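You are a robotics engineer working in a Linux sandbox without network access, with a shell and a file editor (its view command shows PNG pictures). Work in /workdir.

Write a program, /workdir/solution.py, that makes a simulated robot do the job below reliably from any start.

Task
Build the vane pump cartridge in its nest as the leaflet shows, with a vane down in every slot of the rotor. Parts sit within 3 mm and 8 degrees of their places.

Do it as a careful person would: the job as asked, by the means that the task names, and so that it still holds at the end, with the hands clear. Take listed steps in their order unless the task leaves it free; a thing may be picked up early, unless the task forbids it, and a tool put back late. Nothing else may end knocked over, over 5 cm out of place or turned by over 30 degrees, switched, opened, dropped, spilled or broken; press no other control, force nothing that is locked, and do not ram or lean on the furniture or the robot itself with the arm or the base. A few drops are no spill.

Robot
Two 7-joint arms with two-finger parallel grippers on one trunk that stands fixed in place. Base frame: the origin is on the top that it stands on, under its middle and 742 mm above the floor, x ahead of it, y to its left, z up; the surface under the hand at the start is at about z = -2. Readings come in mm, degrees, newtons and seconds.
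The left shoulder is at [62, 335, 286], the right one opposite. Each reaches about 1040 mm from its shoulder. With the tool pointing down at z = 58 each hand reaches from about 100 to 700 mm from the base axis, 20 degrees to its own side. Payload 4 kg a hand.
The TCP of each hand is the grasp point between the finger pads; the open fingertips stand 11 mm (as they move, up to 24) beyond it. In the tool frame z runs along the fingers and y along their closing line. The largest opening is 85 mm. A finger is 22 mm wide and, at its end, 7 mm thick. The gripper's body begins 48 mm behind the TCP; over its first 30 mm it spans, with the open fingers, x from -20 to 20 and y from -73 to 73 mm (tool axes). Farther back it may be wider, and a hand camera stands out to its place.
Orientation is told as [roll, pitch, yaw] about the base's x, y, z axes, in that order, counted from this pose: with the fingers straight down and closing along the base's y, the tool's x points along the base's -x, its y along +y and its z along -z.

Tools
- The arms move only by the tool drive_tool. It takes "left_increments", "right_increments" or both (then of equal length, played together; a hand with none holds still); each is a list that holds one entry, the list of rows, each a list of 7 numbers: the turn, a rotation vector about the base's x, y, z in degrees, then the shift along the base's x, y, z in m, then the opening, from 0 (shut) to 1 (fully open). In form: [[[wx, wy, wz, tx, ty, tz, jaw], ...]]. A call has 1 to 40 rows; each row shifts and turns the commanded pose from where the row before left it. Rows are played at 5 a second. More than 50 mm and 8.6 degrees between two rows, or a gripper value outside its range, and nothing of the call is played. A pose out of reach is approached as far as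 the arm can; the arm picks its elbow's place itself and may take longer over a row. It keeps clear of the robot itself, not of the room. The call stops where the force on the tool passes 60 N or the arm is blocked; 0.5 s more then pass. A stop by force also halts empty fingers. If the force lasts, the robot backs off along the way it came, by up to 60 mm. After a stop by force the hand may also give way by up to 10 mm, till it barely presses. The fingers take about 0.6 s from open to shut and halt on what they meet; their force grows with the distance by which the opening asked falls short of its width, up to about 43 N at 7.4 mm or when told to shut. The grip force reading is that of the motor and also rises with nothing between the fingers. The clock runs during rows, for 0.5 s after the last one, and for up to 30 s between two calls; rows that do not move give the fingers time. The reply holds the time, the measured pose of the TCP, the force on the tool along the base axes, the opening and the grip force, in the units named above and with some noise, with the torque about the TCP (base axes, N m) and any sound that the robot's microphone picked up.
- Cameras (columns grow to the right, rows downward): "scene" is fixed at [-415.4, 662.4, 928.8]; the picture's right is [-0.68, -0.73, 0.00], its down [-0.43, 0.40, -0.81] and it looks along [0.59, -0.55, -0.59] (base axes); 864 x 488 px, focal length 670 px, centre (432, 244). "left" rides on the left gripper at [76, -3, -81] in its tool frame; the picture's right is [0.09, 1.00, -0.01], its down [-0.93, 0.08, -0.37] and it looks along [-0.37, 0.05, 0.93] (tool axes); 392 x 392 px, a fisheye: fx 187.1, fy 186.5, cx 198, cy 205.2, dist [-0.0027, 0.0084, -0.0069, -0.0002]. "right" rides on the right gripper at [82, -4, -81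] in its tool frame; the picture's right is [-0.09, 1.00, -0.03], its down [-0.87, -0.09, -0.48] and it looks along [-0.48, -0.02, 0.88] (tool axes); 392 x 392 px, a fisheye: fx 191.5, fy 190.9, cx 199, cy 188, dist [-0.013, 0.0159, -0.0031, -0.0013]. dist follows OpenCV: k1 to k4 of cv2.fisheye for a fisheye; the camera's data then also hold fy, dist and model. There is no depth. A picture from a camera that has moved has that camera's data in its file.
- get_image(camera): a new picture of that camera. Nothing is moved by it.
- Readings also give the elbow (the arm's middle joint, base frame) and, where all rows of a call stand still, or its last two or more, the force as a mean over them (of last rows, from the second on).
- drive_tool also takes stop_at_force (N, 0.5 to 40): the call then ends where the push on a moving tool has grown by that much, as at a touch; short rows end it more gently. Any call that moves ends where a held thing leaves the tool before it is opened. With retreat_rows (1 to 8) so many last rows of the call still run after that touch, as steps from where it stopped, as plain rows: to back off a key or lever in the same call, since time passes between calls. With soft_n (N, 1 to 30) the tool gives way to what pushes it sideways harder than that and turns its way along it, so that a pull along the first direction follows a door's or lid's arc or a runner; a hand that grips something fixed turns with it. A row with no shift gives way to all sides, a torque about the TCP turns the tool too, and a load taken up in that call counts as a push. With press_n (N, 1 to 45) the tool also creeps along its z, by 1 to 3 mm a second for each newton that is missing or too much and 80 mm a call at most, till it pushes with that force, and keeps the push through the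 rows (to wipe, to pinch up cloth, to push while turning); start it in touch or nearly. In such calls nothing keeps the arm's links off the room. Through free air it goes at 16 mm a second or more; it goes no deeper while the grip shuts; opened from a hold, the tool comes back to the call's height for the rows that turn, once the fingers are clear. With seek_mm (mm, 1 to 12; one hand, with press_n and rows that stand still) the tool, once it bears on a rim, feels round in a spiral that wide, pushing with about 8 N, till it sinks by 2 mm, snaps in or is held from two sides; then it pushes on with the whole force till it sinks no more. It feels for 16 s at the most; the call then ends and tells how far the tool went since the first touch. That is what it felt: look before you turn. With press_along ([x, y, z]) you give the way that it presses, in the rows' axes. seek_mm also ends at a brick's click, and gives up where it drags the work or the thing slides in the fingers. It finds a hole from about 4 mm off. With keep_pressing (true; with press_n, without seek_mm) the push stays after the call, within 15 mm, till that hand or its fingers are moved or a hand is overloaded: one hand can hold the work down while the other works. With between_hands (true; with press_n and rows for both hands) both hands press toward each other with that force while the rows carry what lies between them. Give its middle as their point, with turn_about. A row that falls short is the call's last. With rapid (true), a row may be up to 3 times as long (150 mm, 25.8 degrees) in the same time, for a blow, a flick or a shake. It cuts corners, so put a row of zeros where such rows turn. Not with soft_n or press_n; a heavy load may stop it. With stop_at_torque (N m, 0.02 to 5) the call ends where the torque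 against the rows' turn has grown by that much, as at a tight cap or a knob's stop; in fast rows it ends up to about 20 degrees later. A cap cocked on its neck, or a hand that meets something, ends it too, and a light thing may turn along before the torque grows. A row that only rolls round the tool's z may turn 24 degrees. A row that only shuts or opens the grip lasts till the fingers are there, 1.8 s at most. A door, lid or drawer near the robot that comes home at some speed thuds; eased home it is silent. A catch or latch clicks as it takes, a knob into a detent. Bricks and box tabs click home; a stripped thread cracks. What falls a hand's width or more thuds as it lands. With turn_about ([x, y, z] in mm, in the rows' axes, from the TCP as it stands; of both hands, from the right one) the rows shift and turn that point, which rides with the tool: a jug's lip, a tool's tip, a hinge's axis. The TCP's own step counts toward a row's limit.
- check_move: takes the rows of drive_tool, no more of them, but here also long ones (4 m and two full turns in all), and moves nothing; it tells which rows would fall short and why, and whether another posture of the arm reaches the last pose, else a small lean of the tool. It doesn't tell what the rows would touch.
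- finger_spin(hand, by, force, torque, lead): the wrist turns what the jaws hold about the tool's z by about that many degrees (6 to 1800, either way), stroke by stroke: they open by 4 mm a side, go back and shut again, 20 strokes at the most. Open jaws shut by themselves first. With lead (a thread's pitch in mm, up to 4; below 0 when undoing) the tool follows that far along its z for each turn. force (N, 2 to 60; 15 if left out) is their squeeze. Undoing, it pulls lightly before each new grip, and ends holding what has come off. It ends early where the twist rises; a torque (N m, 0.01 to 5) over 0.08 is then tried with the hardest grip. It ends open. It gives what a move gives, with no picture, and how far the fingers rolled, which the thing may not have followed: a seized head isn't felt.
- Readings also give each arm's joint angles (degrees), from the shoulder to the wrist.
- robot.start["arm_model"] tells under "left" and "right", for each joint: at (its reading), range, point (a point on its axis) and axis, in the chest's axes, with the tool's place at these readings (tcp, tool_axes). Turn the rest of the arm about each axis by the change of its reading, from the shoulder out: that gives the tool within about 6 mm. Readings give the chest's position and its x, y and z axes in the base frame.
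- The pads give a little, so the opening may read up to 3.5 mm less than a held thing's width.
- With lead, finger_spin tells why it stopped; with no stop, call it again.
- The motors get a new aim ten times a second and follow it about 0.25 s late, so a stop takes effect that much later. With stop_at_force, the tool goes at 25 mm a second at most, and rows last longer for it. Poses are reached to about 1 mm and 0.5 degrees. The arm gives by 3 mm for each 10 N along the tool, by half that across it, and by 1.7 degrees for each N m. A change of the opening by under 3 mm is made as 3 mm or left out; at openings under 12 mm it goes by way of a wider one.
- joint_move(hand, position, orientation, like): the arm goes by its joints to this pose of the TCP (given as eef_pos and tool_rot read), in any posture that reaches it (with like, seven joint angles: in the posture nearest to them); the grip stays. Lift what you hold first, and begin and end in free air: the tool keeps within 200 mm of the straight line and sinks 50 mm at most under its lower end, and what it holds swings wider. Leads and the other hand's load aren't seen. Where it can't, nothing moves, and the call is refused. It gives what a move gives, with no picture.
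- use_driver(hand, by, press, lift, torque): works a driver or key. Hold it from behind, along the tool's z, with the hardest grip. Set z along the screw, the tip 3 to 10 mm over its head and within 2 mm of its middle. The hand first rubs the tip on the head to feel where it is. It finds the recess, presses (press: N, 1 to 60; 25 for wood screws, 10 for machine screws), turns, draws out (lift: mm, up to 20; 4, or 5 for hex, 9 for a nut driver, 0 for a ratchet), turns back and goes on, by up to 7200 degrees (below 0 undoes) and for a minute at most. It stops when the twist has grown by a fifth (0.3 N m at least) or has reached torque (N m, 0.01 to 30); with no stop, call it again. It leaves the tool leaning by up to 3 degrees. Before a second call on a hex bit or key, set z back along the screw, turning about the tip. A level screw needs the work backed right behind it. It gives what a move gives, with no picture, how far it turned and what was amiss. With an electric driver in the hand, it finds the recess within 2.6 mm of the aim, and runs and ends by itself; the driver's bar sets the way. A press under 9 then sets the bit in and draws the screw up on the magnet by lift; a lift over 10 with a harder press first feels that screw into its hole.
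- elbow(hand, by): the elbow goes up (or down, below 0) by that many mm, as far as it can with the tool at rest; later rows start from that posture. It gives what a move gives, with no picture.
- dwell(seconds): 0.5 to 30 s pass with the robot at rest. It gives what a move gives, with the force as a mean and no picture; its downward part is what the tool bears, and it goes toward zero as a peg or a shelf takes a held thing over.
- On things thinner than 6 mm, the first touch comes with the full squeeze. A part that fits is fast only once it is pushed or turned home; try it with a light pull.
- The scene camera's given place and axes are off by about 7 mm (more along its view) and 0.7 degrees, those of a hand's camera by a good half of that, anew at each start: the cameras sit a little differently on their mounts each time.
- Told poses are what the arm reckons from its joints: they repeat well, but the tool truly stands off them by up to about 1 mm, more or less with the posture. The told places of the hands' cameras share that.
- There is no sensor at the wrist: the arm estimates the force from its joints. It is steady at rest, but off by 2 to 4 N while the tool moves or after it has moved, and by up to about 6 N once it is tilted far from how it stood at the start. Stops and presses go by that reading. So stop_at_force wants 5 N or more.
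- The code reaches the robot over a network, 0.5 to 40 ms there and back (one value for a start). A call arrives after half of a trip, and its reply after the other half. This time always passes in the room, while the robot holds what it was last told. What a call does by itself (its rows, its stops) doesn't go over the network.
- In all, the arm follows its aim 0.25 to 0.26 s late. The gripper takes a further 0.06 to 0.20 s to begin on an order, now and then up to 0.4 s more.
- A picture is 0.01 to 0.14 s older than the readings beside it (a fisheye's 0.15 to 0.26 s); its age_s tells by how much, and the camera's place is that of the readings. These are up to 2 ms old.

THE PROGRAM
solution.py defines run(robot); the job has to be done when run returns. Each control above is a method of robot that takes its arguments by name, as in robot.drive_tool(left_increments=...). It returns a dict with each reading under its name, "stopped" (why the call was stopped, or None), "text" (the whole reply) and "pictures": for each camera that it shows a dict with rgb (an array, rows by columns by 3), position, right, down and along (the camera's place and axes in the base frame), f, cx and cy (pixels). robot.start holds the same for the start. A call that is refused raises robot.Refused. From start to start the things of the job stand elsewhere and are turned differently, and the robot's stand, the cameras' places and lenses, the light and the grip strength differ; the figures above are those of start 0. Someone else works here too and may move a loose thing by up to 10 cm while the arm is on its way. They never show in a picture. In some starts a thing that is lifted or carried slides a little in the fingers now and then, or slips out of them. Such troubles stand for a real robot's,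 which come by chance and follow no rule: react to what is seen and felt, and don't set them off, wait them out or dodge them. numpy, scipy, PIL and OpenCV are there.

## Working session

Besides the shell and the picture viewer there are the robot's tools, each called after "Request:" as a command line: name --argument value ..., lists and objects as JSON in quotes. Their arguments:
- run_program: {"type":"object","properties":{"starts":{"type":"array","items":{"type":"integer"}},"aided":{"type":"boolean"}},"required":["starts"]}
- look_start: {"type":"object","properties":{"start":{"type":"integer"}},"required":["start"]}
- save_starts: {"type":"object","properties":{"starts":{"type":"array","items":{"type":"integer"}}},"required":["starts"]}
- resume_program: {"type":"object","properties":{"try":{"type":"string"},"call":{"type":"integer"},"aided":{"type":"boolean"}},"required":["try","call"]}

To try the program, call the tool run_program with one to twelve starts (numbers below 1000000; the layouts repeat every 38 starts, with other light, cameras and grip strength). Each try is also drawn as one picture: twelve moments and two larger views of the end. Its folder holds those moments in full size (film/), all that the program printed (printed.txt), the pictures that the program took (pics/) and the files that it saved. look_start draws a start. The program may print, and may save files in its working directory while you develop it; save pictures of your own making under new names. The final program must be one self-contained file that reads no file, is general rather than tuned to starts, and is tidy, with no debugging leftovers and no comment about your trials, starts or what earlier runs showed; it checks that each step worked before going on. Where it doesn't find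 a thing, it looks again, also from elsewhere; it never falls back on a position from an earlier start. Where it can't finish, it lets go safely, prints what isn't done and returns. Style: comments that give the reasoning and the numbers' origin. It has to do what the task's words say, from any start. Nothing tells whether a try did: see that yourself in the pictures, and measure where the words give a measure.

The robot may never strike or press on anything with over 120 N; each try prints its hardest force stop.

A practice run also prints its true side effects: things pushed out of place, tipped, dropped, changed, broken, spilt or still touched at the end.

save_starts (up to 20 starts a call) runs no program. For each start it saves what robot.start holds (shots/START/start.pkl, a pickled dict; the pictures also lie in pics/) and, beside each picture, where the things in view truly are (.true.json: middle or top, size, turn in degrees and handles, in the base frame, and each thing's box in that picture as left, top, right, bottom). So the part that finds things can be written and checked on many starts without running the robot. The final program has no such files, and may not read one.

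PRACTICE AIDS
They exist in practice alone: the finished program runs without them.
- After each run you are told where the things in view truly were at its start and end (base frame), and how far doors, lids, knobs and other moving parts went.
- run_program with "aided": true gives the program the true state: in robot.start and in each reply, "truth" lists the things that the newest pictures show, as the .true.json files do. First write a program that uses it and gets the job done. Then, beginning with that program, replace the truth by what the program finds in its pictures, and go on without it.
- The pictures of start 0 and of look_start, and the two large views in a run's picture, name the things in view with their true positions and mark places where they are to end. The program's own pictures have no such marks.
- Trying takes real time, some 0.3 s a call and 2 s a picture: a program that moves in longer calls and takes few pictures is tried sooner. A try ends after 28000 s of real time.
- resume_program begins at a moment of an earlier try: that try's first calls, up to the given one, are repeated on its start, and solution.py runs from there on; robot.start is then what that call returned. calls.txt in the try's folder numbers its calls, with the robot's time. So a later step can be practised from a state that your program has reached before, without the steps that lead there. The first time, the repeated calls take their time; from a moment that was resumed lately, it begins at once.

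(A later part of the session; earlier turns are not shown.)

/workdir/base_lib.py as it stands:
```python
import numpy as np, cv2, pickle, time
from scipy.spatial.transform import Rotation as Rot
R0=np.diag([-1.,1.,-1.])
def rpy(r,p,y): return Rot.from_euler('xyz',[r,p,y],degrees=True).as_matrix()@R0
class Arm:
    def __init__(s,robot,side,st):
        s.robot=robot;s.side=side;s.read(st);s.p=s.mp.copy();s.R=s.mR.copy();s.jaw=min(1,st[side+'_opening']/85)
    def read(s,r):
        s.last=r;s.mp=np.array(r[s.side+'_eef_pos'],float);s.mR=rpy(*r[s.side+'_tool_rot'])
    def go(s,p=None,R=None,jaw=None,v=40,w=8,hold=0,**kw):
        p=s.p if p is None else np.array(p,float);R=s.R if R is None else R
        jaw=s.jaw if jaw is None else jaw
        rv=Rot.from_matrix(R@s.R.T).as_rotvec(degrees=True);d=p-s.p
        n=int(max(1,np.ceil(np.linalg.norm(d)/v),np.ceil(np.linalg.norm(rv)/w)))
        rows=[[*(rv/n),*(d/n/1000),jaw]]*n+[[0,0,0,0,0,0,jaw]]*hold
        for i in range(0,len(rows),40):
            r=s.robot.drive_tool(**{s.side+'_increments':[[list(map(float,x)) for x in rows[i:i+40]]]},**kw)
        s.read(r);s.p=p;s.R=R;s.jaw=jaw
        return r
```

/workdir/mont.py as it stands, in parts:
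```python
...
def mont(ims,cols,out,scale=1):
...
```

View /workdir/v/a.png

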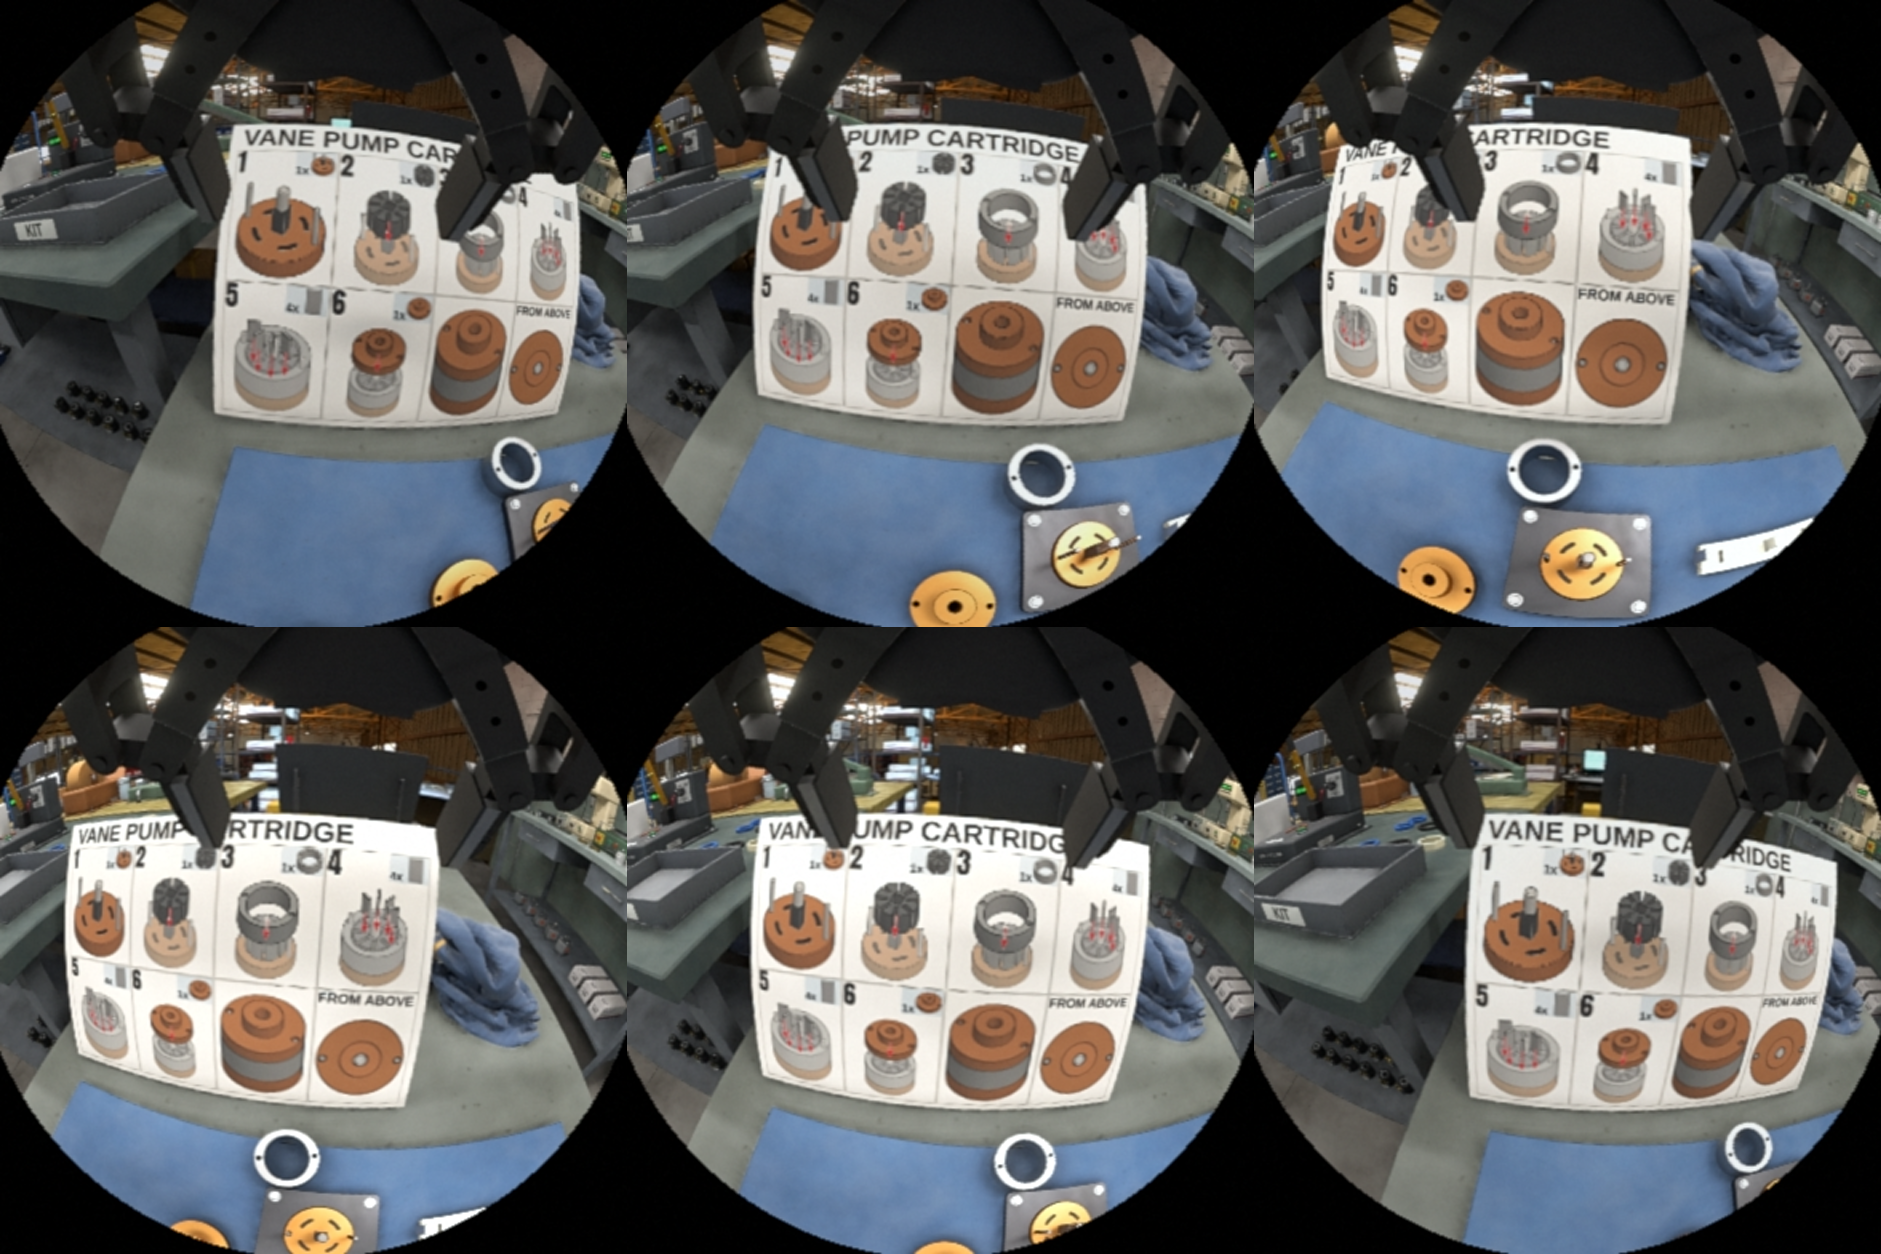

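View /workdir/v/b.png

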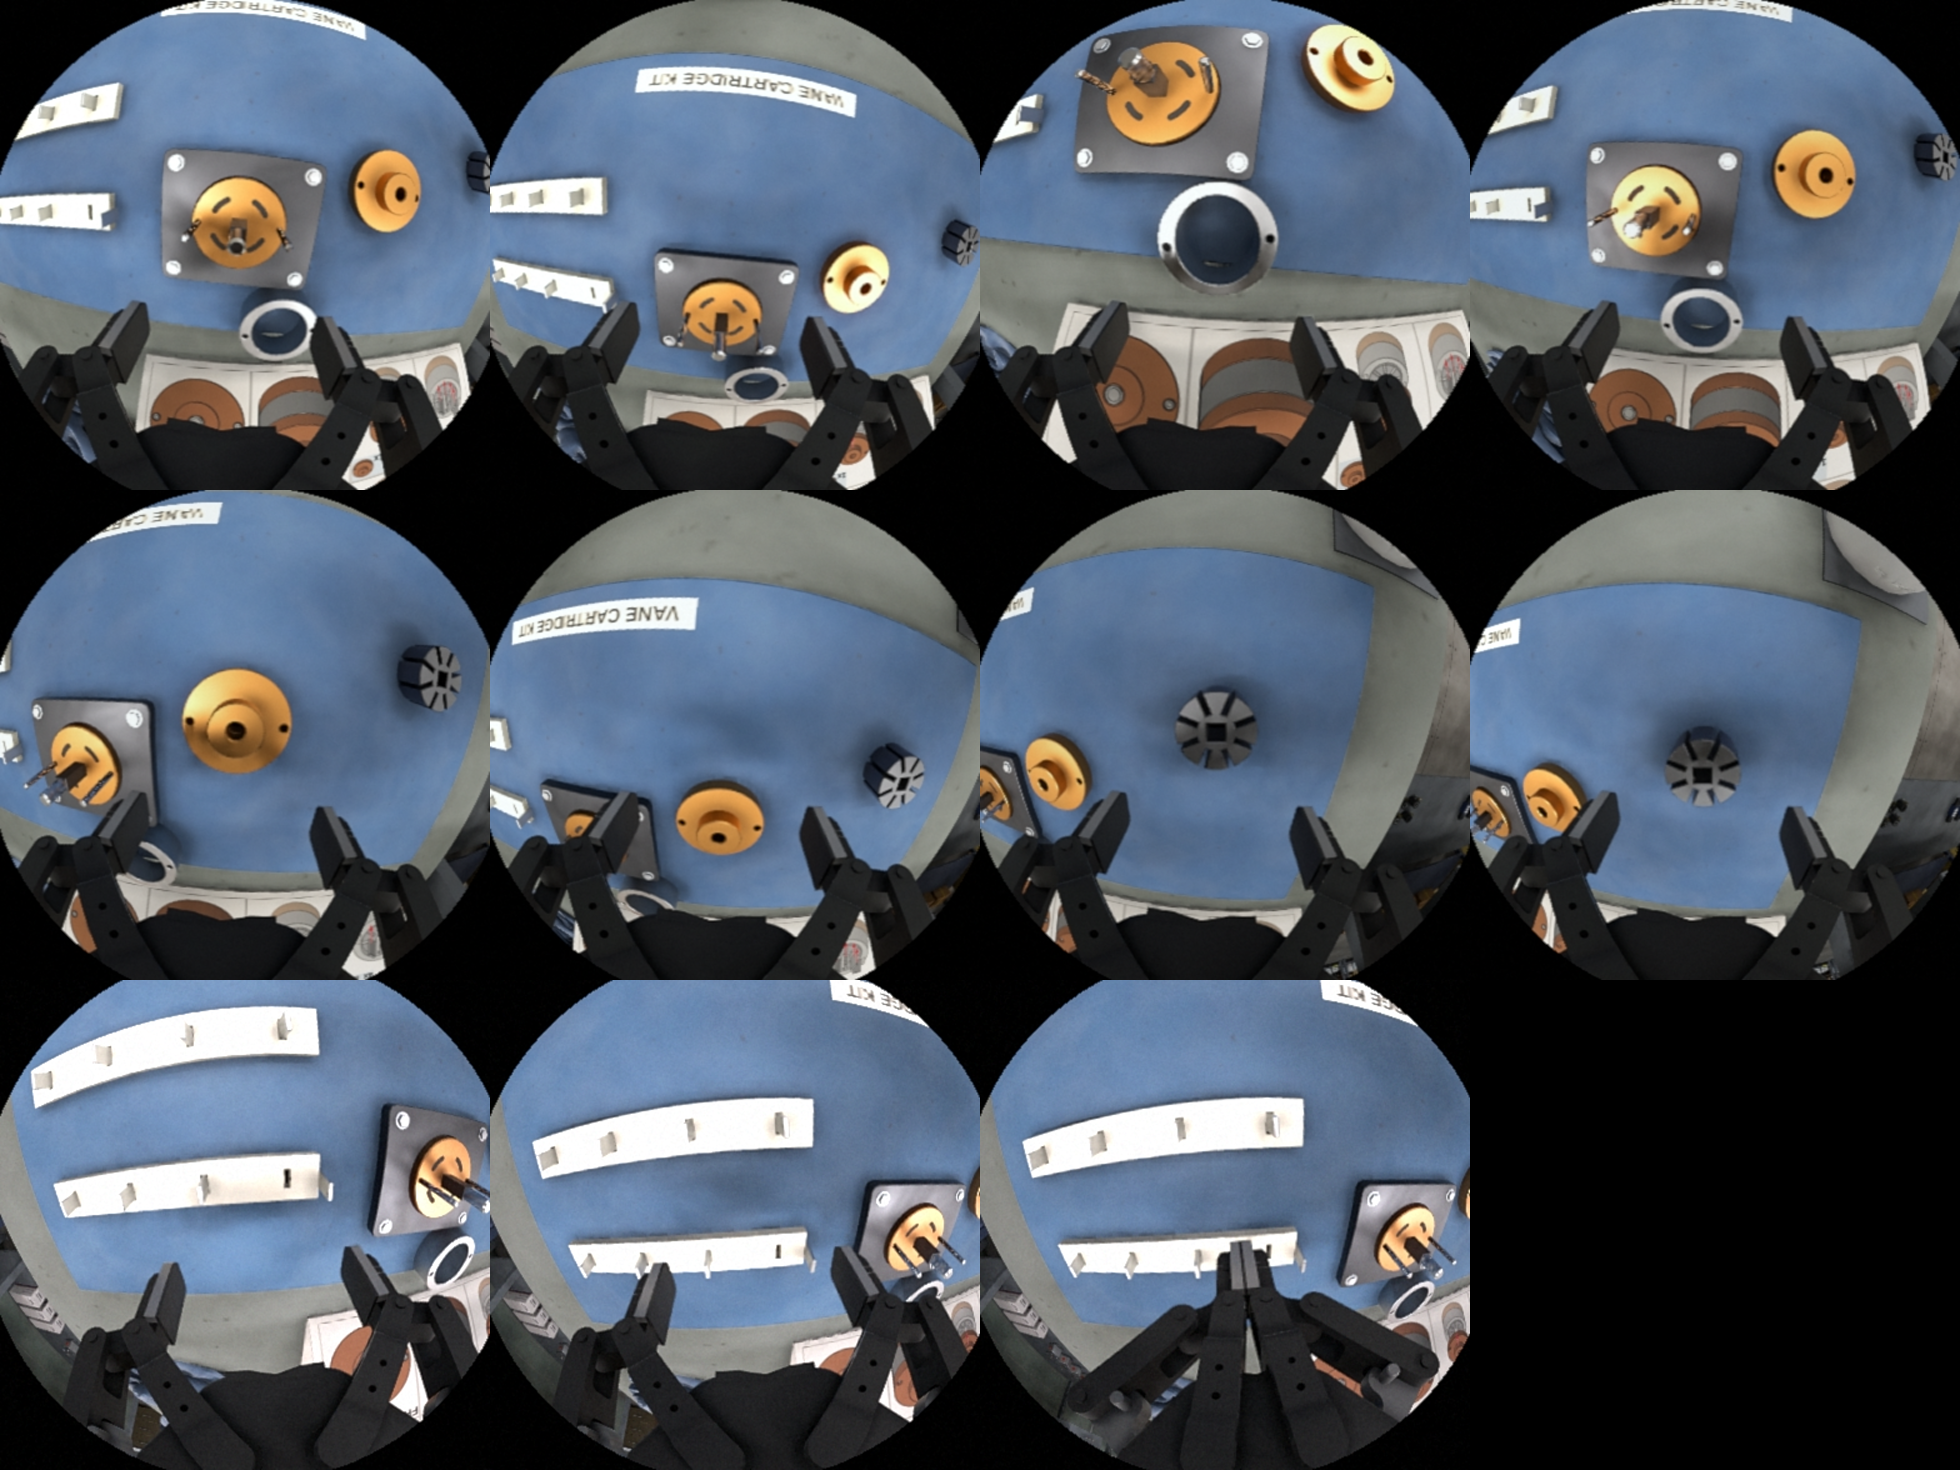

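```bash
cd /workdir; cat > cam.py <<'E'
import numpy as np,cv2
def project(c,P):
    P=np.asarray(P,float)-c['position']
    x=P@c['right'];y=P@c['down'];z=P@c['along']
    if 'dist' in c and c.get('model')=='fisheye':
        r=np.hypot(x,y)+1e-12;t=np.arctan2(r,z);k=c['dist']
        td=t*(1+k[0]*t**2+k[1]*t**4+k[2]*t**6+k[3]*t**8)
        return np.stack([c['cx']+c['f']*td*x/r,c['cy']+c['fy']*td*y/r],-1)
    return np.stack([c['cx']+c['f']*x/z,c['cy']+c['f']*y/z],-1)
def rect(c,o,half,res,ex=(0,-1,0),ey=(-1,0,0),halfy=None):
    g=np.arange(-half,half+1e-6,res);h=g if halfy is None else np.arange(-halfy,halfy+1e-6,res)
    U,V=np.meshgrid(g,h)
    P=np.array(o,float)+U[...,None]*np.array(ex)+V[...,None]*np.array(ey)
    m=project(c,P).astype(np.float32)
    return cv2.remap(c['rgb'],m[...,0],m[...,1],cv2.INTER_CUBIC)
def grid(im,half,res,step=5):
    im=im.copy()
    for v in np.arange(-half//step*step,half+1,step):
        k=int(round((v+half)/res))
        for w in np.arange(-half//step*step,half+1,step):
            j=int(round((w+half)/res))
            cv2.circle(im,(k,j),2 if v%10==0 and w%10==0 else 1,(255,0,0) if (v or w) else (0,255,0),-1)
    return im
E
python3 -c "
import pickle;from mont import *;from cam import *
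L=pickle.load(open('runs/004_start0/log.pkl','rb'))
f=lambda i,o:grid(rect(L[i][1],o,35,.14),35,.14)
mont([f(6,(317,-1,22)),f(8,(392,34,34)),f(10,(282,101,20)),f(12,(237,218,34)),f(14,(315,-110,20)),cv2.resize(L[8][1]['rgb'][15:140,70:195],(500,500),interpolation=cv2.INTER_CUBIC)],3,'v/a.png')
"
```

```text
(no output)
```

View /workdir/v/a.png

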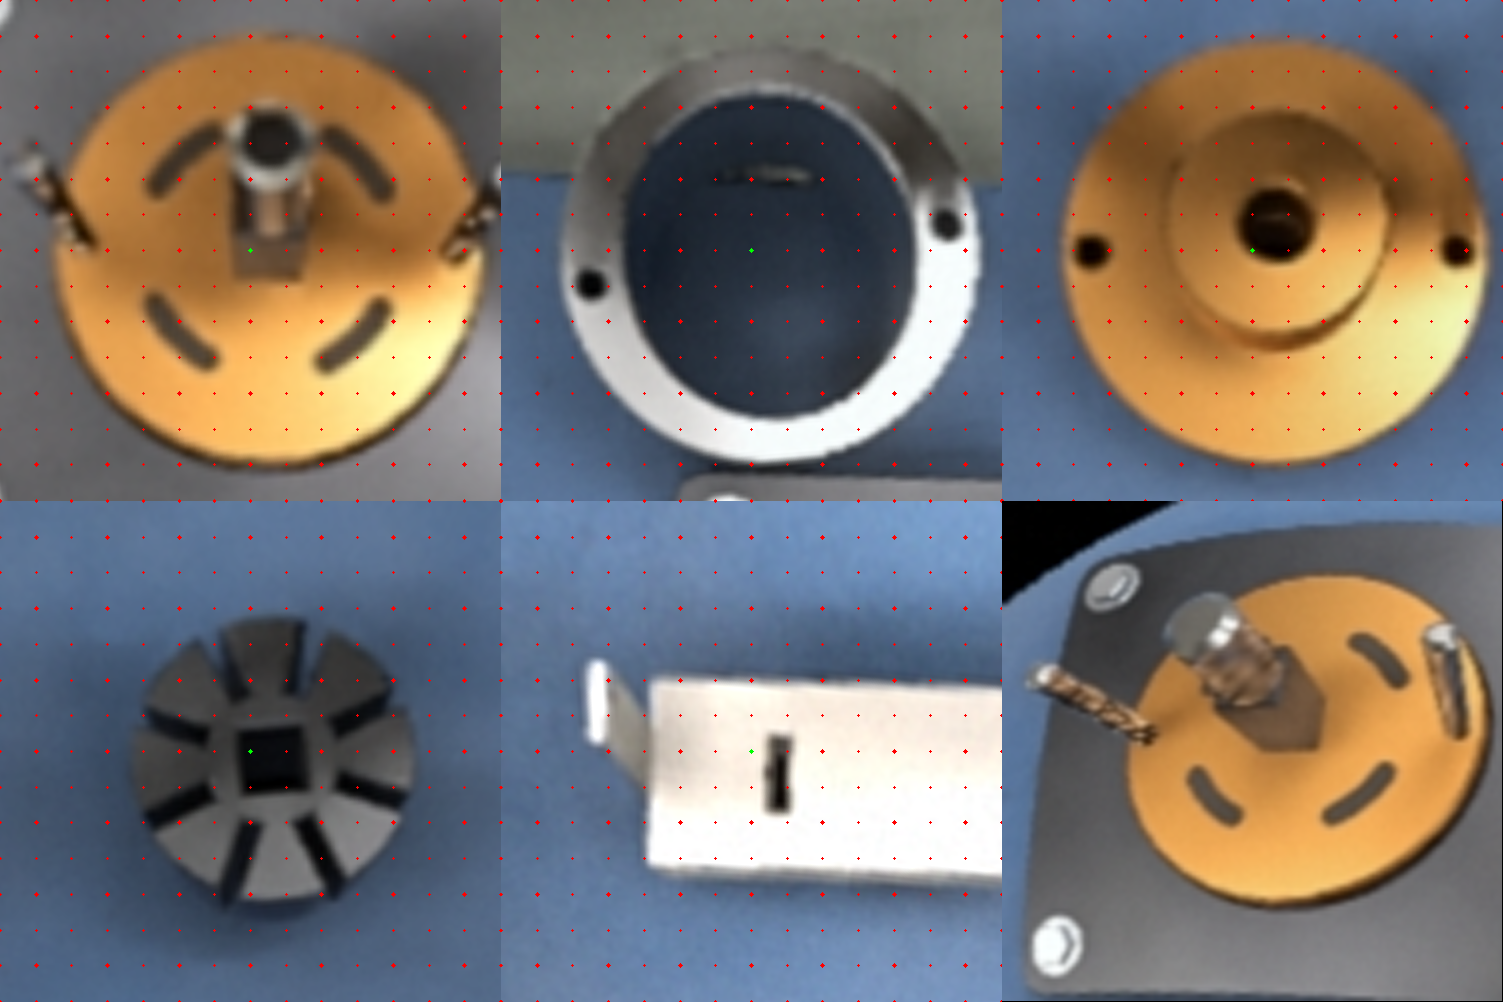

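```bash
cd /workdir; cat > e2.py <<'E'
def run(robot):
    st=robot.start
    L=Arm(robot,'left',st);Rr=Arm(robot,'right',st)
    t0=time.time()
    def show(a,r,tag=''):
        s=a.side
        print(tag,'t',r['time'],round(time.time()-t0),'cmd',np.round(a.p,2),'err',np.round(np.array(r[s+'_eef_pos'])-a.p,2),r[s+'_tool_rot'],'F',r[s+'_wrist_force'],r['stopped'])
    L.go([400,200,380]);Rr.go([400,-350,380])
    r=robot.check_move(left_increments=[[[0,0,-180,0,0,0,1],[0,0,0,.5,0,0,1]]]);print({k:v for k,v in r.items() if k not in('truth',)})
    r=robot.check_move(left_increments=[[[0,0,180,0,0,0,1],[0,0,0,-.1,-.2,-.3,1]]]);print({k:v for k,v in r.items() if k not in('truth',)})
    r=robot.check_move(left_increments=[[[0,0,270,0,0,0,1],[0,0,0,0,-.55,0,1]]]);print({k:v for k,v in r.items() if k not in('truth',)})
    r=robot.joint_move(hand='left',position=[400,200,380],orientation=[0,0,180],like=[21,20,0,80,0,80,-30]);print(r['text'])
    L.R=rpy(0,0,180)
    r=robot.joint_move(hand='right',position=[400,-350,380],orientation=[0,0,180],like=[0,20,0,80,0,80,0]);print(r['right_joint angles'],r['right_elbow'])
    Rr.R=rpy(0,0,180)
    r=L.go([230,60,100],hold=2);show(L,r);print(r['left_joint angles'],r['left_elbow'])
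    for y in (112,180,247,180):
        r=L.go(R=rpy(0,0,y),hold=2);show(L,r);print(r['left_joint angles'],r['left_elbow'])
    for i in range(3): r=L.go();show(L,r,'still')
    for d in ([.2,0,0],[-.2,0,0],[0,.2,0],[0,-.2,0],[0,0,.2],[0,0,-.2]):
        for i in range(6):
            r=L.go(L.p+d);show(L,r,'step')
    r=L.go([230,60,50],jaw=0,hold=3);show(L,r)
    for z in np.arange(36,28,-.5):
        r=L.go([230,60,z]);show(L,r,'down')
        if r['left_wrist_force'][2]>12:break
    r=L.go([230,60,50]);show(L,r)
    r=L.go([230,60,25],v=1,stop_at_force=6);show(L,r);print(r['text'][:300])
    r=L.go();show(L,r)
    r=L.go(L.p+[0,0,50]);show(L,r)
E
cat base_lib.py e2.py > solution.py
```

```text
(no output)
```

Request:
run_program --starts '[0]' --aided true

```text
start 0: the program ran to its end; ended at 82 s after 69 calls; force stops 0; side effects: none; picture: runs/005_start0/film.png
truly, at the start (base frame, mm): slotted rotor middle [237.0, 218.0, 22.0], turned -176.0 degrees; cam ring middle [392.0, 34.0, 22.0], turned -80.0 degrees; pump vane middle [233.0, -110.0, 22.0], turned -177.0 degrees; pump vane middle [232.0, -156.0, 22.0], turned 178.0 degrees; pump vane middle [231.0, -201.0, 22.0], turned -4.0 degrees; pump vane middle [230.0, -247.0, 22.0], turned 179.0 degrees; pump vane middle [317.0, -92.0, 22.0], turned -1.0 degrees; pump vane middle [313.0, -158.0, 22.0], turned 179.0 degrees; pump vane middle [312.0, -203.0, 22.0], turned 179.0 degrees; pump vane middle [311.0, -249.0, 22.0], turned -178.0 degrees; top port plate middle [282.0, 101.0, 22.0], turned -90.0 degrees; vane cartridge leaflet middle [557.0, 123.0, 130.0], turned -89.0 degrees; cartridge base plate middle [317.0, -1.0, 38.0], turned -91.0 degrees; blue works t-shirt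 middle [686.0, -233.0, 36.0], its own corners (two of the hem, then the upper outer ends) [[627.0, -352.0, -1.0], [662.0, -277.0, -1.0], [752.0, -255.0, -1.0], [556.0, -298.0, -1.0]], the middle of its top edge [711.0, -115.0, -1.0], 14% lying open; vane cartridge kit board middle [271.0, 0.0, 9.0], turned -91.0 degrees
truly, at the end (base frame, mm): slotted rotor middle [237.0, 218.0, 22.0], turned -176.0 degrees; cam ring middle [392.0, 34.0, 22.0], turned -80.0 degrees; pump vane middle [233.0, -110.0, 22.0], turned -177.0 degrees; pump vane middle [232.0, -156.0, 22.0], turned 178.0 degrees; pump vane middle [231.0, -201.0, 22.0], turned -4.0 degrees; pump vane middle [230.0, -247.0, 22.0], turned 179.0 degrees; pump vane middle [317.0, -92.0, 22.0], turned -1.0 degrees; pump vane middle [313.0, -158.0, 22.0], turned 179.0 degrees; pump vane middle [312.0, -203.0, 22.0], turned 179.0 degrees; pump vane middle [311.0, -249.0, 22.0], turned -178.0 degrees; top port plate middle [282.0, 101.0, 22.0], turned -90.0 degrees; vane cartridge kit board middle [271.0, 0.0, 9.0], turned -91.0 degrees; cartridge base plate middle [317.0, -1.0, 38.0], turned -91.0 degrees; vane cartridge leaflet middle [557.0, 123.0, 130.0], turned -89.0 degrees
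truly, parts that move: cylinder spares box left side turns from 90 (shut) to 0 (open) degrees: 0 at the start, 0 to 0 on the way, 0 at the end; cylinder spares box left back ear turns from 90 (shut) to 0 (open) degrees: 0 at the start, 0 to 0 on the way, 0 at the end
 -179.9] F [-1.4, 0.5, 1.0] None
step t 63.7 38 cmd [230.   60.  100.2] err [-0.1 -0.4  0.2] [0.2, 0.1, -179.8] F [-1.3, 0.5, 1.0] None
step t 64.5 39 cmd [230.  60. 100.] err [-0.1 -0.4  0.3] [0.1, 0.1, -179.8] F [-1.3, 0.5, 0.8] None
 t 66.0 40 cmd [230.  60.  50.] err [-0.8 -0.5  0.2] [0.2, 0.1, -179.8] F [-0.6, -0.6, 1.9] None
down t 66.7 40 cmd [230.  60.  36.] err [-0.2  0.3  0.1] [0.1, 0.1, -179.8] F [-0.4, -1.3, 0.2] None
down t 67.5 41 cmd [230.   60.   35.5] err [-0.3  0.4 -0.4] [0.2, 0.1, -179.8] F [-1.3, -0.5, 0.3] None
down t 68.2 41 cmd [230.  60.  35.] err [-0.3  0.3  0.2] [0.2, 0.1, -179.8] F [-1.2, -0.6, 0.4] None
down t 68.9 42 cmd [230.   60.   34.5] err [-0.4  0.2 -0.3] [0.2, 0.1, -179.8] F [-1.6, 0.1, 1.3] None
down t 69.7 42 cmd [230.  60.  34.] err [-0.3  0.2  0.3] [0.2, 0.1, -179.8] F [-1.6, 0.1, 1.3] None
down t 70.4 43 cmd [230.   60.   33.5] err [-0.2  0.   0.4] [0.2, 0.1, -179.8] F [-0.4, 0.0, 3.1] None
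down t 71.2 45 cmd [230.  60.  33.] err [-0.2  0.   0.9] [0.2, 0.1, -179.8] F [-0.1, -0.2, 3.5] None
down t 71.9 46 cmd [230.   60.   32.5] err [-0.2  0.   1.4] [0.2, 0.1, -179.8] F [-0.2, 0.0, 4.6] None
down t 72.6 48 cmd [230.  60.  32.] err [-0.2  0.   1.9] [0.2, 0.1, -179.8] F [-0.5, 0.2, 7.2] None
down t 73.3 49 cmd [230.   60.   31.5] err [-0.2  0.   2.4] [0.2, 0.1, -179.8] F [-0.4, 0.2, 7.4] None
down t 74.1 51 cmd [230.  60.  31.] err [-0.2  0.   2.9] [0.2, 0.1, -179.8] F [-0.7, 0.6, 10.2] None
down t 74.8 52 cmd [230.   60.   30.5] err [-0.2  0.   3.4] [0.2, 0.1, -179.8] F [-0.7, 0.6, 10.2] None
down t 75.6 54 cmd [230.  60.  30.] err [-0.2  0.   3.9] [0.2, 0.1, -179.8] F [-0.9, 1.1, 12.7] None
 t 76.3 55 cmd [230.  60.  50.] err [-0.9 -0.2 -0.2] [0.2, 0.2, -179.8] F [-0.3, 0.2, -0.2] None
 t 80.8 59 cmd [230.  60.  25.] err [-0.3 -0.3  8.8] [0.1, 0.1, -179.8] F [0.3, 0.2, 1.3] stopped in row 20 (left hand): the force on the tool changed by as much as was asked; the commanded pose now lies on the row's line, as far along as the tool got
time: 80.8
left_eef_pos: [229.7, 59.7, 33.8]
left_tool_rot: [0.1, 0.1, -179.8]
left_wrist_force: [0.3, 0.2, 1.3]
left_moment: [0.11, 0.08, 0.02]
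left_opening: 0.0
left_gripper_force: 33.8
left_joint angles: [50.0, 32.6, -10.2, 130.0, 17.6, 18.4, -75.6]
left_elbow: [209.0, 160.9, 641.0]
right_eef_pos
 t 81.5 60 cmd [230.  60.  25.] err [-0.1 -0.5  8.8] [0.2, 0.1, -179.8] F [0.5, -0.1, 0.8] None
 t 82.4 61 cmd [230.  60.  75.] err [-0.6 -0.8  9.4] [0.3, 0.2, -179.8] F [-0.2, 0.3, 0.5] None
```

```bash
cd /workdir; cat $(ls -d runs/*start0 | tail -1)/printed.txt | cut -c1-700 | head -85
```

```text
{'stopped': None, 'text': 'left hand would fall short: row 1, 2 (row 1: joint 6, 7 at its end (1 is at the shoulder); short by 1.0 mm and 102.0 degrees; no clear posture reaches the last pose from here)', 'left hand would fall short': 'row 1, 2 (row 1: joint 6, 7 at its end (1 is at the shoulder); short by 1.0 mm and 102.0 degrees; no clear posture reaches the last pose from here)', 'pictures': {}}
{'stopped': None, 'text': 'every row is in reach', 'every row is in reach': '', 'pictures': {}}
{'stopped': None, 'text': 'left hand would fall short: row 2 (row 2: joint 6 at its end (1 is at the shoulder); short by 170.0 mm and 0.0 degrees; no clear posture reaches the last pose from here)', 'left hand would fall short': 'row 2 (row 2: joint 6 at its end (1 is at the shoulder); short by 170.0 mm and 0.0 degrees; no clear posture reaches the last pose from here)', 'pictures': {}}
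time: 13.0
left_eef_pos: [400.1, 200.4, 380.6]
left_tool_rot: [0.1, 0.0, 179.8]
left_wrist_force: [0.3, -0.9, 0.5]
left_moment: [0.15, 0.13, -0.11]
left_opening: 85.2
left_gripper_force: 0.2
left_joint angles: [12.2, 7.2, -9.8, 85.4, 1.2, 87.5, -21.7]
left_elbow: [111.0, 324.1, 703.1]
right_eef_pos: [400.1, -350.8, 380.0]
right_tool_rot: [0.0, 0.0, 0.0]
right_wrist_force: [2.2, 0.3, 0.0]
right_moment: [0.05, 0.28, 0.07]
right_opening: 85.2
right_gripper_force: 0.0
right_joint angles: [67.4, 8.3, 82.8, 90.9, -8.2, 88.0, -164.3]
right_elbow: [96.2, -271.9, 701.0]
chest position: [0.0, -0.1, 285.8]
chest axes: [[1.0, 0.0, 0.0], [0.0, 1.0, 0.0], [0.0, 0.0, 1.0]]
[-9.6, 3.9, -6.3, 89.1, 0.3, 87.2, 3.3] [87.0, -339.9, 705.9]
 t 24.8 14 cmd [230.  60. 100.] err [-0.2 -0.4 -0.1] [0.1, 0.0, 179.7] F [0.1, 0.9, -0.3] None
[43.9, 22.8, -17.5, 126.4, 12.5, 32.3, -70.5] [179.8, 221.8, 673.9]
 t 27.6 16 cmd [230.  60. 100.] err [-0.3 -0.8  0.2] [-0.2, 0.1, 111.8] F [0.8, 0.4, 1.5] None
[30.7, 26.1, -35.6, 126.0, 26.8, 35.1, -17.6] [219.9, 243.1, 665.2]
 t 30.3 18 cmd [230.  60. 100.] err [-0.3 -0.8 -0.2] [0.2, 0.0, 179.9] F [-0.1, 0.7, 0.1] None
[44.0, 22.8, -17.3, 126.4, 12.3, 32.2, -70.4] [180.1, 221.9, 674.0]
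 t 33.0 19 cmd [230.  60. 100.] err [-0.1 -0.6 -0.1] [0.1, -0.1, -113.1] F [-1.0, -0.8, 1.5] None
[59.4, 21.4, 2.3, 127.1, -1.7, 31.4, -122.8] [143.0, 200.1, 677.0]
 t 35.8 21 cmd [230.  60. 100.] err [ 0.  -0.9  0.2] [0.1, 0.1, -179.9] F [-0.7, 0.3, 0.0] None
[44.0, 22.8, -17.5, 126.4, 12.6, 32.2, -71.0] [179.9, 221.9, 675.0]
still t 36.5 21 cmd [230.  60. 100.] err [ 0.  -0.9  0.3] [0.1, 0.1, -179.8] F [-0.8, 0.3, 0.0] None
still t 37.2 22 cmd [230.  60. 100.] err [ 0.  -0.9  0.3] [0.1, 0.1, -179.9] F [-0.6, 0.2, 0.1] None
still t 38.0 22 cmd [230.  60. 100.] err [ 0.  -0.9  0.2] [0.1, 0.1, -179.8] F [-0.7, 0.4, -0.1] None
step t 38.7 23 cmd [230.2  60.  100. ] err [-0.2 -0.9  0.2] [0.1, 0.1, -179.8] F [-0.7, 0.3, 0.1] None
step t 39.5 23 cmd [230.4  60.  100. ] err [ 0.3 -0.1  0.4] [0.1, 0.1, -179.8] F [-1.3, -0.2, -0.2] None
step t 40.2 24 cmd [230.6  60.  100. ] err [ 0.1 -0.1  0.5] [0.2, 0.1, -179.8] F [-1.3, -0.1, -0.1] None
step t 40.9 24 cmd [230.8  60.  100. ] err [-0.1 -0.1  0.4] [0.1, 0.1, -179.8] F [-1.3, -0.1, -0.2] None
step t 41.7 25 cmd [231.  60. 100.] err [-0.3 -0.1  0.4] [0.1, 0.1, -179.8] F [-1.4, -0.1, -0.3] None
step t 42.4 25 cmd [231.2  60.  100. ] err [-0.5 -0.1  0.4] [0.1, 0.1, -179.8] F [-1.3, -0.1, -0.2] None
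step t 43.1 26 cmd [231.  60. 100.] err [-0.3 -0.1  0.4] [0.1, 0.1, -179.8] F [-1.3, -0.1, -0.2] None
step t 43.9 26 cmd [230.8  60.  100. ] err [-0.1 -0.1  0.4] [0.1, 0.1, -179.8] F [-1.3, -0.1, -0.2] None
step t 44.6 27 cmd [230.6  60.  100. ] err [ 0.1 -0.2  0.4] [0.1, 0.1, -179.8] F [-1.4, -0.2, -0.3] None
step t 45.3 27 cmd [230.4  60.  100. ] err [ 0.3 -0.1  0.4] [0.1, 0.1, -179.8] F [-1.3, -0.1, -0.2] None
step t 46.1 28 cmd [230.2  60.  100. ] err [ 0.5 -0.1  0.4] [0.1, 0.1, -179.8] F [-1.4, -0.1, -0.1] None
step t 46.8 28 cmd [230.  60. 100.] err [ 0.7 -0.1  0.4] [0.1, 0.1, -179.8] F [-1.4, -0.1, -0.1] None
step t 47.5 28 cmd [230.   60.2 100. ] err [ 0.7 -0.3  0.4] [0.1, 0.1, -179.8] F [-1.3, -0.2, -0.2] None
step t 48.3 29 cmd [230.   60.4 100. ] err [-0.1 -0.   0.4] [0.1, 0.1, -179.9] F [-1.6, 0.8, -0.1] None
step t 49.0 29 cmd [230.   60.6 100. ] err [ 0.  -0.3  0.4] [0.2, 0.1, -179.8] F [-1.6, 0.9, 0.0] None
step t 49.8 30 cmd [230.   60.8 100. ] err [ 0.  -0.5  0.4] [0.1, 0.1, -179.8] F [-1.5, 1.0, 0.0] None
step t 50.5 30 cmd [230.  61. 100.] err [ 0.  -0.7  0.4] [0.1, 0.1, -179.8] F [-1.6, 0.9, 0.0] None
step t 51.2 31 cmd [230.   61.2 100. ] err [ 0.  -0.9  0.4] [0.1, 0.1, -179.8] F [-1.7, 0.9, -0.1] None
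step t 52.0 31 cmd [230.  61. 100.] err [ 0.  -0.7  0.4] [0.1, 0.1, -179.8] F [-1.6, 0.9, -0.1] None
step t 52.7 32 cmd [230.   60.8 100. ] err [ 0.  -0.5  0.4] [0.1, 0.1, -179.8] F [-1.6, 0.9, 0.0] None
step t 53.4 32 cmd [230.   60.6 100. ] err [ 0.  -0.3  0.4] [0.1, 0.1, -179.8] F [-1.6, 0.9, -0.1] None
step t 54.2 32 cmd [230.   60.4 100. ] err [ 0.  -0.1  0.4] [0.1, 0.1, -179.8] F [-1.6, 0.9, -0.1] None
step t 54.9 33 cmd [230.   60.2 100. ] err [0.  0.1 0.4] [0.1, 0.1, -179.8] F [-1.6, 0.8, 0.0] None
step t 55.6 33 cmd [230.  60. 100.] err [ 0.  -0.9  0.5] [0.2, 0.1, -179.8] F [-0.7, -0.8, 0.0] None
step t 56.4 34 cmd [230.   60.  100.2] err [-0.1 -0.1  0.1] [0.1, 0.1, -179.8] F [-0.5, 0.6, 0.8] None
step t 57.1 34 cmd [230.   60.  100.4] err [-0.1 -0.1 -0.1] [0.1, 0.1, -179.8] F [-0.6, 0.7, 0.9] None
step t 57.8 35 cmd [230.   60.  100.6] err [-0.1 -0.1 -0.3] [0.1, 0.1, -179.8] F [-0.5, 0.7, 0.9] None
step t 58.6 35 cmd [230.   60.  100.8] err [ 0.  -0.3  0.5] [0.2, 0.1, -179.8] F [-0.4, 0.0, 1.6] None
step t 59.3 36 cmd [230.  60. 101.] err [ 0.  -0.3  0.3] [0.1, 0.1, -179.8] F [-0.4, -0.1, 1.5] None
step t 60.0 36 cmd [230.   60.  101.2] err [ 0.  -0.3 -0. ] [0.1, 0.1, -179.8] F [-0.4, -0.1, 1.5] None
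step t 60.8 37 cmd [230.  60. 101.] err [ 0.  -0.3  0.3] [0.1, 0.1, -179.8] F [-0.5, -0.2, 1.5] None
step t 61.5 37 cmd [230.   60.  100.8] err [ 0.  -0.3  0.5] [0.1, 0.1, -179.8] F [-0.4, -0.1, 1.5] None
step t 62.2 37 cmd [230.   60.  100.6] err [ 0.  -0.3  0.7] [0.1, 0.1, -179.8] F [-0.4, -0.2, 1.6] None
step t 63.0 38 cmd [230.   60.  100.4] err [-0.2 -0.4 -0.2] [0.1, 0.1, -179.9] F [-1.4, 0.5, 1.0] None
step t 63.7 38 cmd [230.   60.  100.2] err [-0.1 -0.4  0.2] [0.2, 0.1, -179.8] F [-1.3, 0.5, 1.0] None
step t 64.5 39 cmd [230.  60. 100.] err [-0.1 -0.4  0.3] [0.1, 0.1, -179.8] F [-1.3, 0.5, 0.8] None
 t 66.0 40 cmd [230.  60.  50.] err [-0.8 -0.5  0.2] [0.2, 0.1, -179.8] F [-0.6, -0.6, 1.9] None
down t 66.7 40 cmd [230.  60.  36.] err [-0.2  0.3  0.1] [0.1, 0.1, -179.8] F [-0.4, -1.3, 0.2] None
down t 67.5 41 cmd [230.   60.   35.5] err [-0.3  0.4 -0.4] [0.2, 0.1, -179.8] F [-1.3, -0.5, 0.3] None
down t 68.2 41 cmd [230.  60.  35.] err [-0.3  0.3  0.2] [0.2, 0.1, -179.8] F [-1.2, -0.6, 0.4] None
down t 68.9 42 cmd [230.   60.   34.5] err [-0.4  0.2 -0.3] [0.2, 0.1, -179.8] F [-1.6, 0.1, 1.3] None
down t 69.7 42 cmd [230.  60.  34.] err [-0.3  0.2  0.3] [0.2, 0.1, -179.8] F [-1.6, 0.1, 1.3] None
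down t 70.4 43 cmd [230.   60.   33.5] err [-0.2  0.   0.4] [0.2, 0.1, -179.8] F [-0.4, 0.0, 3.1] None
down t 71.2 45 cmd [230.  60.  33.] err [-0.2  0.   0.9] [0.2, 0.1, -179.8] F [-0.1, -0.2, 3.5] None
down t 71.9 46 cmd [230.   60.   32.5] err [-0.2  0.   1.4] [0.2, 0.1, -179.8] F [-0.2, 0.0, 4.6] None
down t 72.6 48 cmd [230.  60.  32.] err [-0.2  0.   1.9] [0.2, 0.1, -179.8] F [-0.5, 0.2, 7.2] None
down t 73.3 49 cmd [230.   60.   31.5] err [-0.2  0.   2.4] [0.2, 0.1, -179.8] F [-0.4, 0.2, 7.4] None
down t 74.1 51 cmd [230.  60.  31.] err [-0.2  0.   2.9] [0.2, 0.1, -179.8] F [-0.7, 0.6, 10.2] None
down t 74.8 52 cmd [230.   60.   30.5] err [-0.2  0.   3.4] [0.2, 0.1, -179.8] F [-0.7, 0.6, 10.2] None
```

```bash
cd /workdir; cat > e3.py <<'E'
def run(robot):
    st=robot.start
    L=Arm(robot,'left',st)
    f=open('o.txt','w')
    def show(a,r,tag=''):
        s=a.side
        print(tag,np.round(a.p-P0,2),'pos',np.round(np.array(r[s+'_eef_pos'])-P0,2),r[s+'_tool_rot'],r[s+'_joint angles'] if tag=='line' else '',file=f)
    L.go([400,200,380])
    r=robot.joint_move(hand='left',position=[400,200,380],orientation=[0,0,180],like=[21,20,0,80,0,80,-30])
    L.R=rpy(0,0,180)
    P0=np.array([317,0,130.])
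    L.go(P0,hold=2)
    for k in range(4):
        L.go(P0+[0,0,6]);r=L.go(P0,v=3);show(L,r,'rep6')
    for k in range(8):
        L.go(P0+[0,.2*k,6]);r=L.go(P0+[0,.2*k,0],v=3);show(L,r,'shift y')
    for k in range(8):
        L.go(P0+[.2*k,0,6]);r=L.go(P0+[.2*k,0,0],v=3);show(L,r,'shift x')
    for k in range(8):
        L.go(P0+[3,3+.2*k,3]);r=L.go(P0+[0,.2*k,0],v=3);show(L,r,'diag y')
    L.go(P0+[-5,0,0]);L.go(P0)
    for k in range(14):
        r=L.go(L.p+[.3,0,0]);show(L,r,'line')
    r=robot.dwell(seconds=10);show(L,r,'dwell')
    L.go(P0+[3,3,20]);r=L.go(P0+[0,0,20]);show(L,r,'desc')
    for k in range(8):
        r=L.go(L.p+[0,0,-2.5]);show(L,r,'desc')
    f.close()
E
cat base_lib.py e3.py > solution.py
```

```text
(no output)
```

Request:
run_program --starts '[0]' --aided true

```text
start 0: the program ran to its end; ended at 91 s after 86 calls; force stops 0; side effects: none; picture: runs/006_start0/film.png
truly, at the start (base frame, mm): slotted rotor middle [237.0, 218.0, 22.0], turned -176.0 degrees; cam ring middle [392.0, 34.0, 22.0], turned -80.0 degrees; pump vane middle [233.0, -110.0, 22.0], turned -177.0 degrees; pump vane middle [232.0, -156.0, 22.0], turned 178.0 degrees; pump vane middle [231.0, -201.0, 22.0], turned -4.0 degrees; pump vane middle [230.0, -247.0, 22.0], turned 179.0 degrees; pump vane middle [317.0, -92.0, 22.0], turned -1.0 degrees; pump vane middle [313.0, -158.0, 22.0], turned 179.0 degrees; pump vane middle [312.0, -203.0, 22.0], turned 179.0 degrees; pump vane middle [311.0, -249.0, 22.0], turned -178.0 degrees; top port plate middle [282.0, 101.0, 22.0], turned -90.0 degrees; vane cartridge leaflet middle [557.0, 123.0, 130.0], turned -89.0 degrees; cartridge base plate middle [317.0, -1.0, 38.0], turned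 -91.0 degrees; blue works t-shirt middle [686.0, -233.0, 36.0], its own corners (two of the hem, then the upper outer ends) [[627.0, -352.0, -1.0], [662.0, -277.0, -1.0], [752.0, -255.0, -1.0], [556.0, -298.0, -1.0]], the middle of its top edge [711.0, -115.0, -1.0], 14% lying open; vane cartridge kit board middle [271.0, 0.0, 9.0], turned -91.0 degrees
truly, at the end (base frame, mm): slotted rotor middle [237.0, 218.0, 22.0], turned -176.0 degrees; cam ring middle [392.0, 34.0, 22.0], turned -80.0 degrees; pump vane middle [233.0, -110.0, 22.0], turned -177.0 degrees; pump vane middle [232.0, -156.0, 22.0], turned 178.0 degrees; pump vane middle [231.0, -201.0, 22.0], turned -4.0 degrees; pump vane middle [230.0, -247.0, 22.0], turned 179.0 degrees; pump vane middle [317.0, -92.0, 22.0], turned -1.0 degrees; pump vane middle [313.0, -158.0, 22.0], turned 179.0 degrees; pump vane middle [312.0, -203.0, 22.0], turned 179.0 degrees; pump vane middle [311.0, -249.0, 22.0], turned -178.0 degrees; top port plate middle [282.0, 101.0, 22.0], turned -90.0 degrees; cartridge base plate middle [317.0, -1.0, 38.0], turned -91.0 degrees; vane cartridge kit board middle [271.0, 0.0, 9.0], turned -91.0 degrees; vane cartridge leaflet middle [557.0, 123.0, 130.0], turned -89.0 degrees; blue works t-shirt middle [686.0, -233.0, 36.0], its own corners (two of the hem, then the upper outer ends) [[627.0, -352.0, -1.0], [662.0, -277.0, -1.0], [752.0, -255.0, -1.0], [556.0, -298.0, -1.0]], the middle of its top edge [711.0, -115.0, -1.0], 14% lying open
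```

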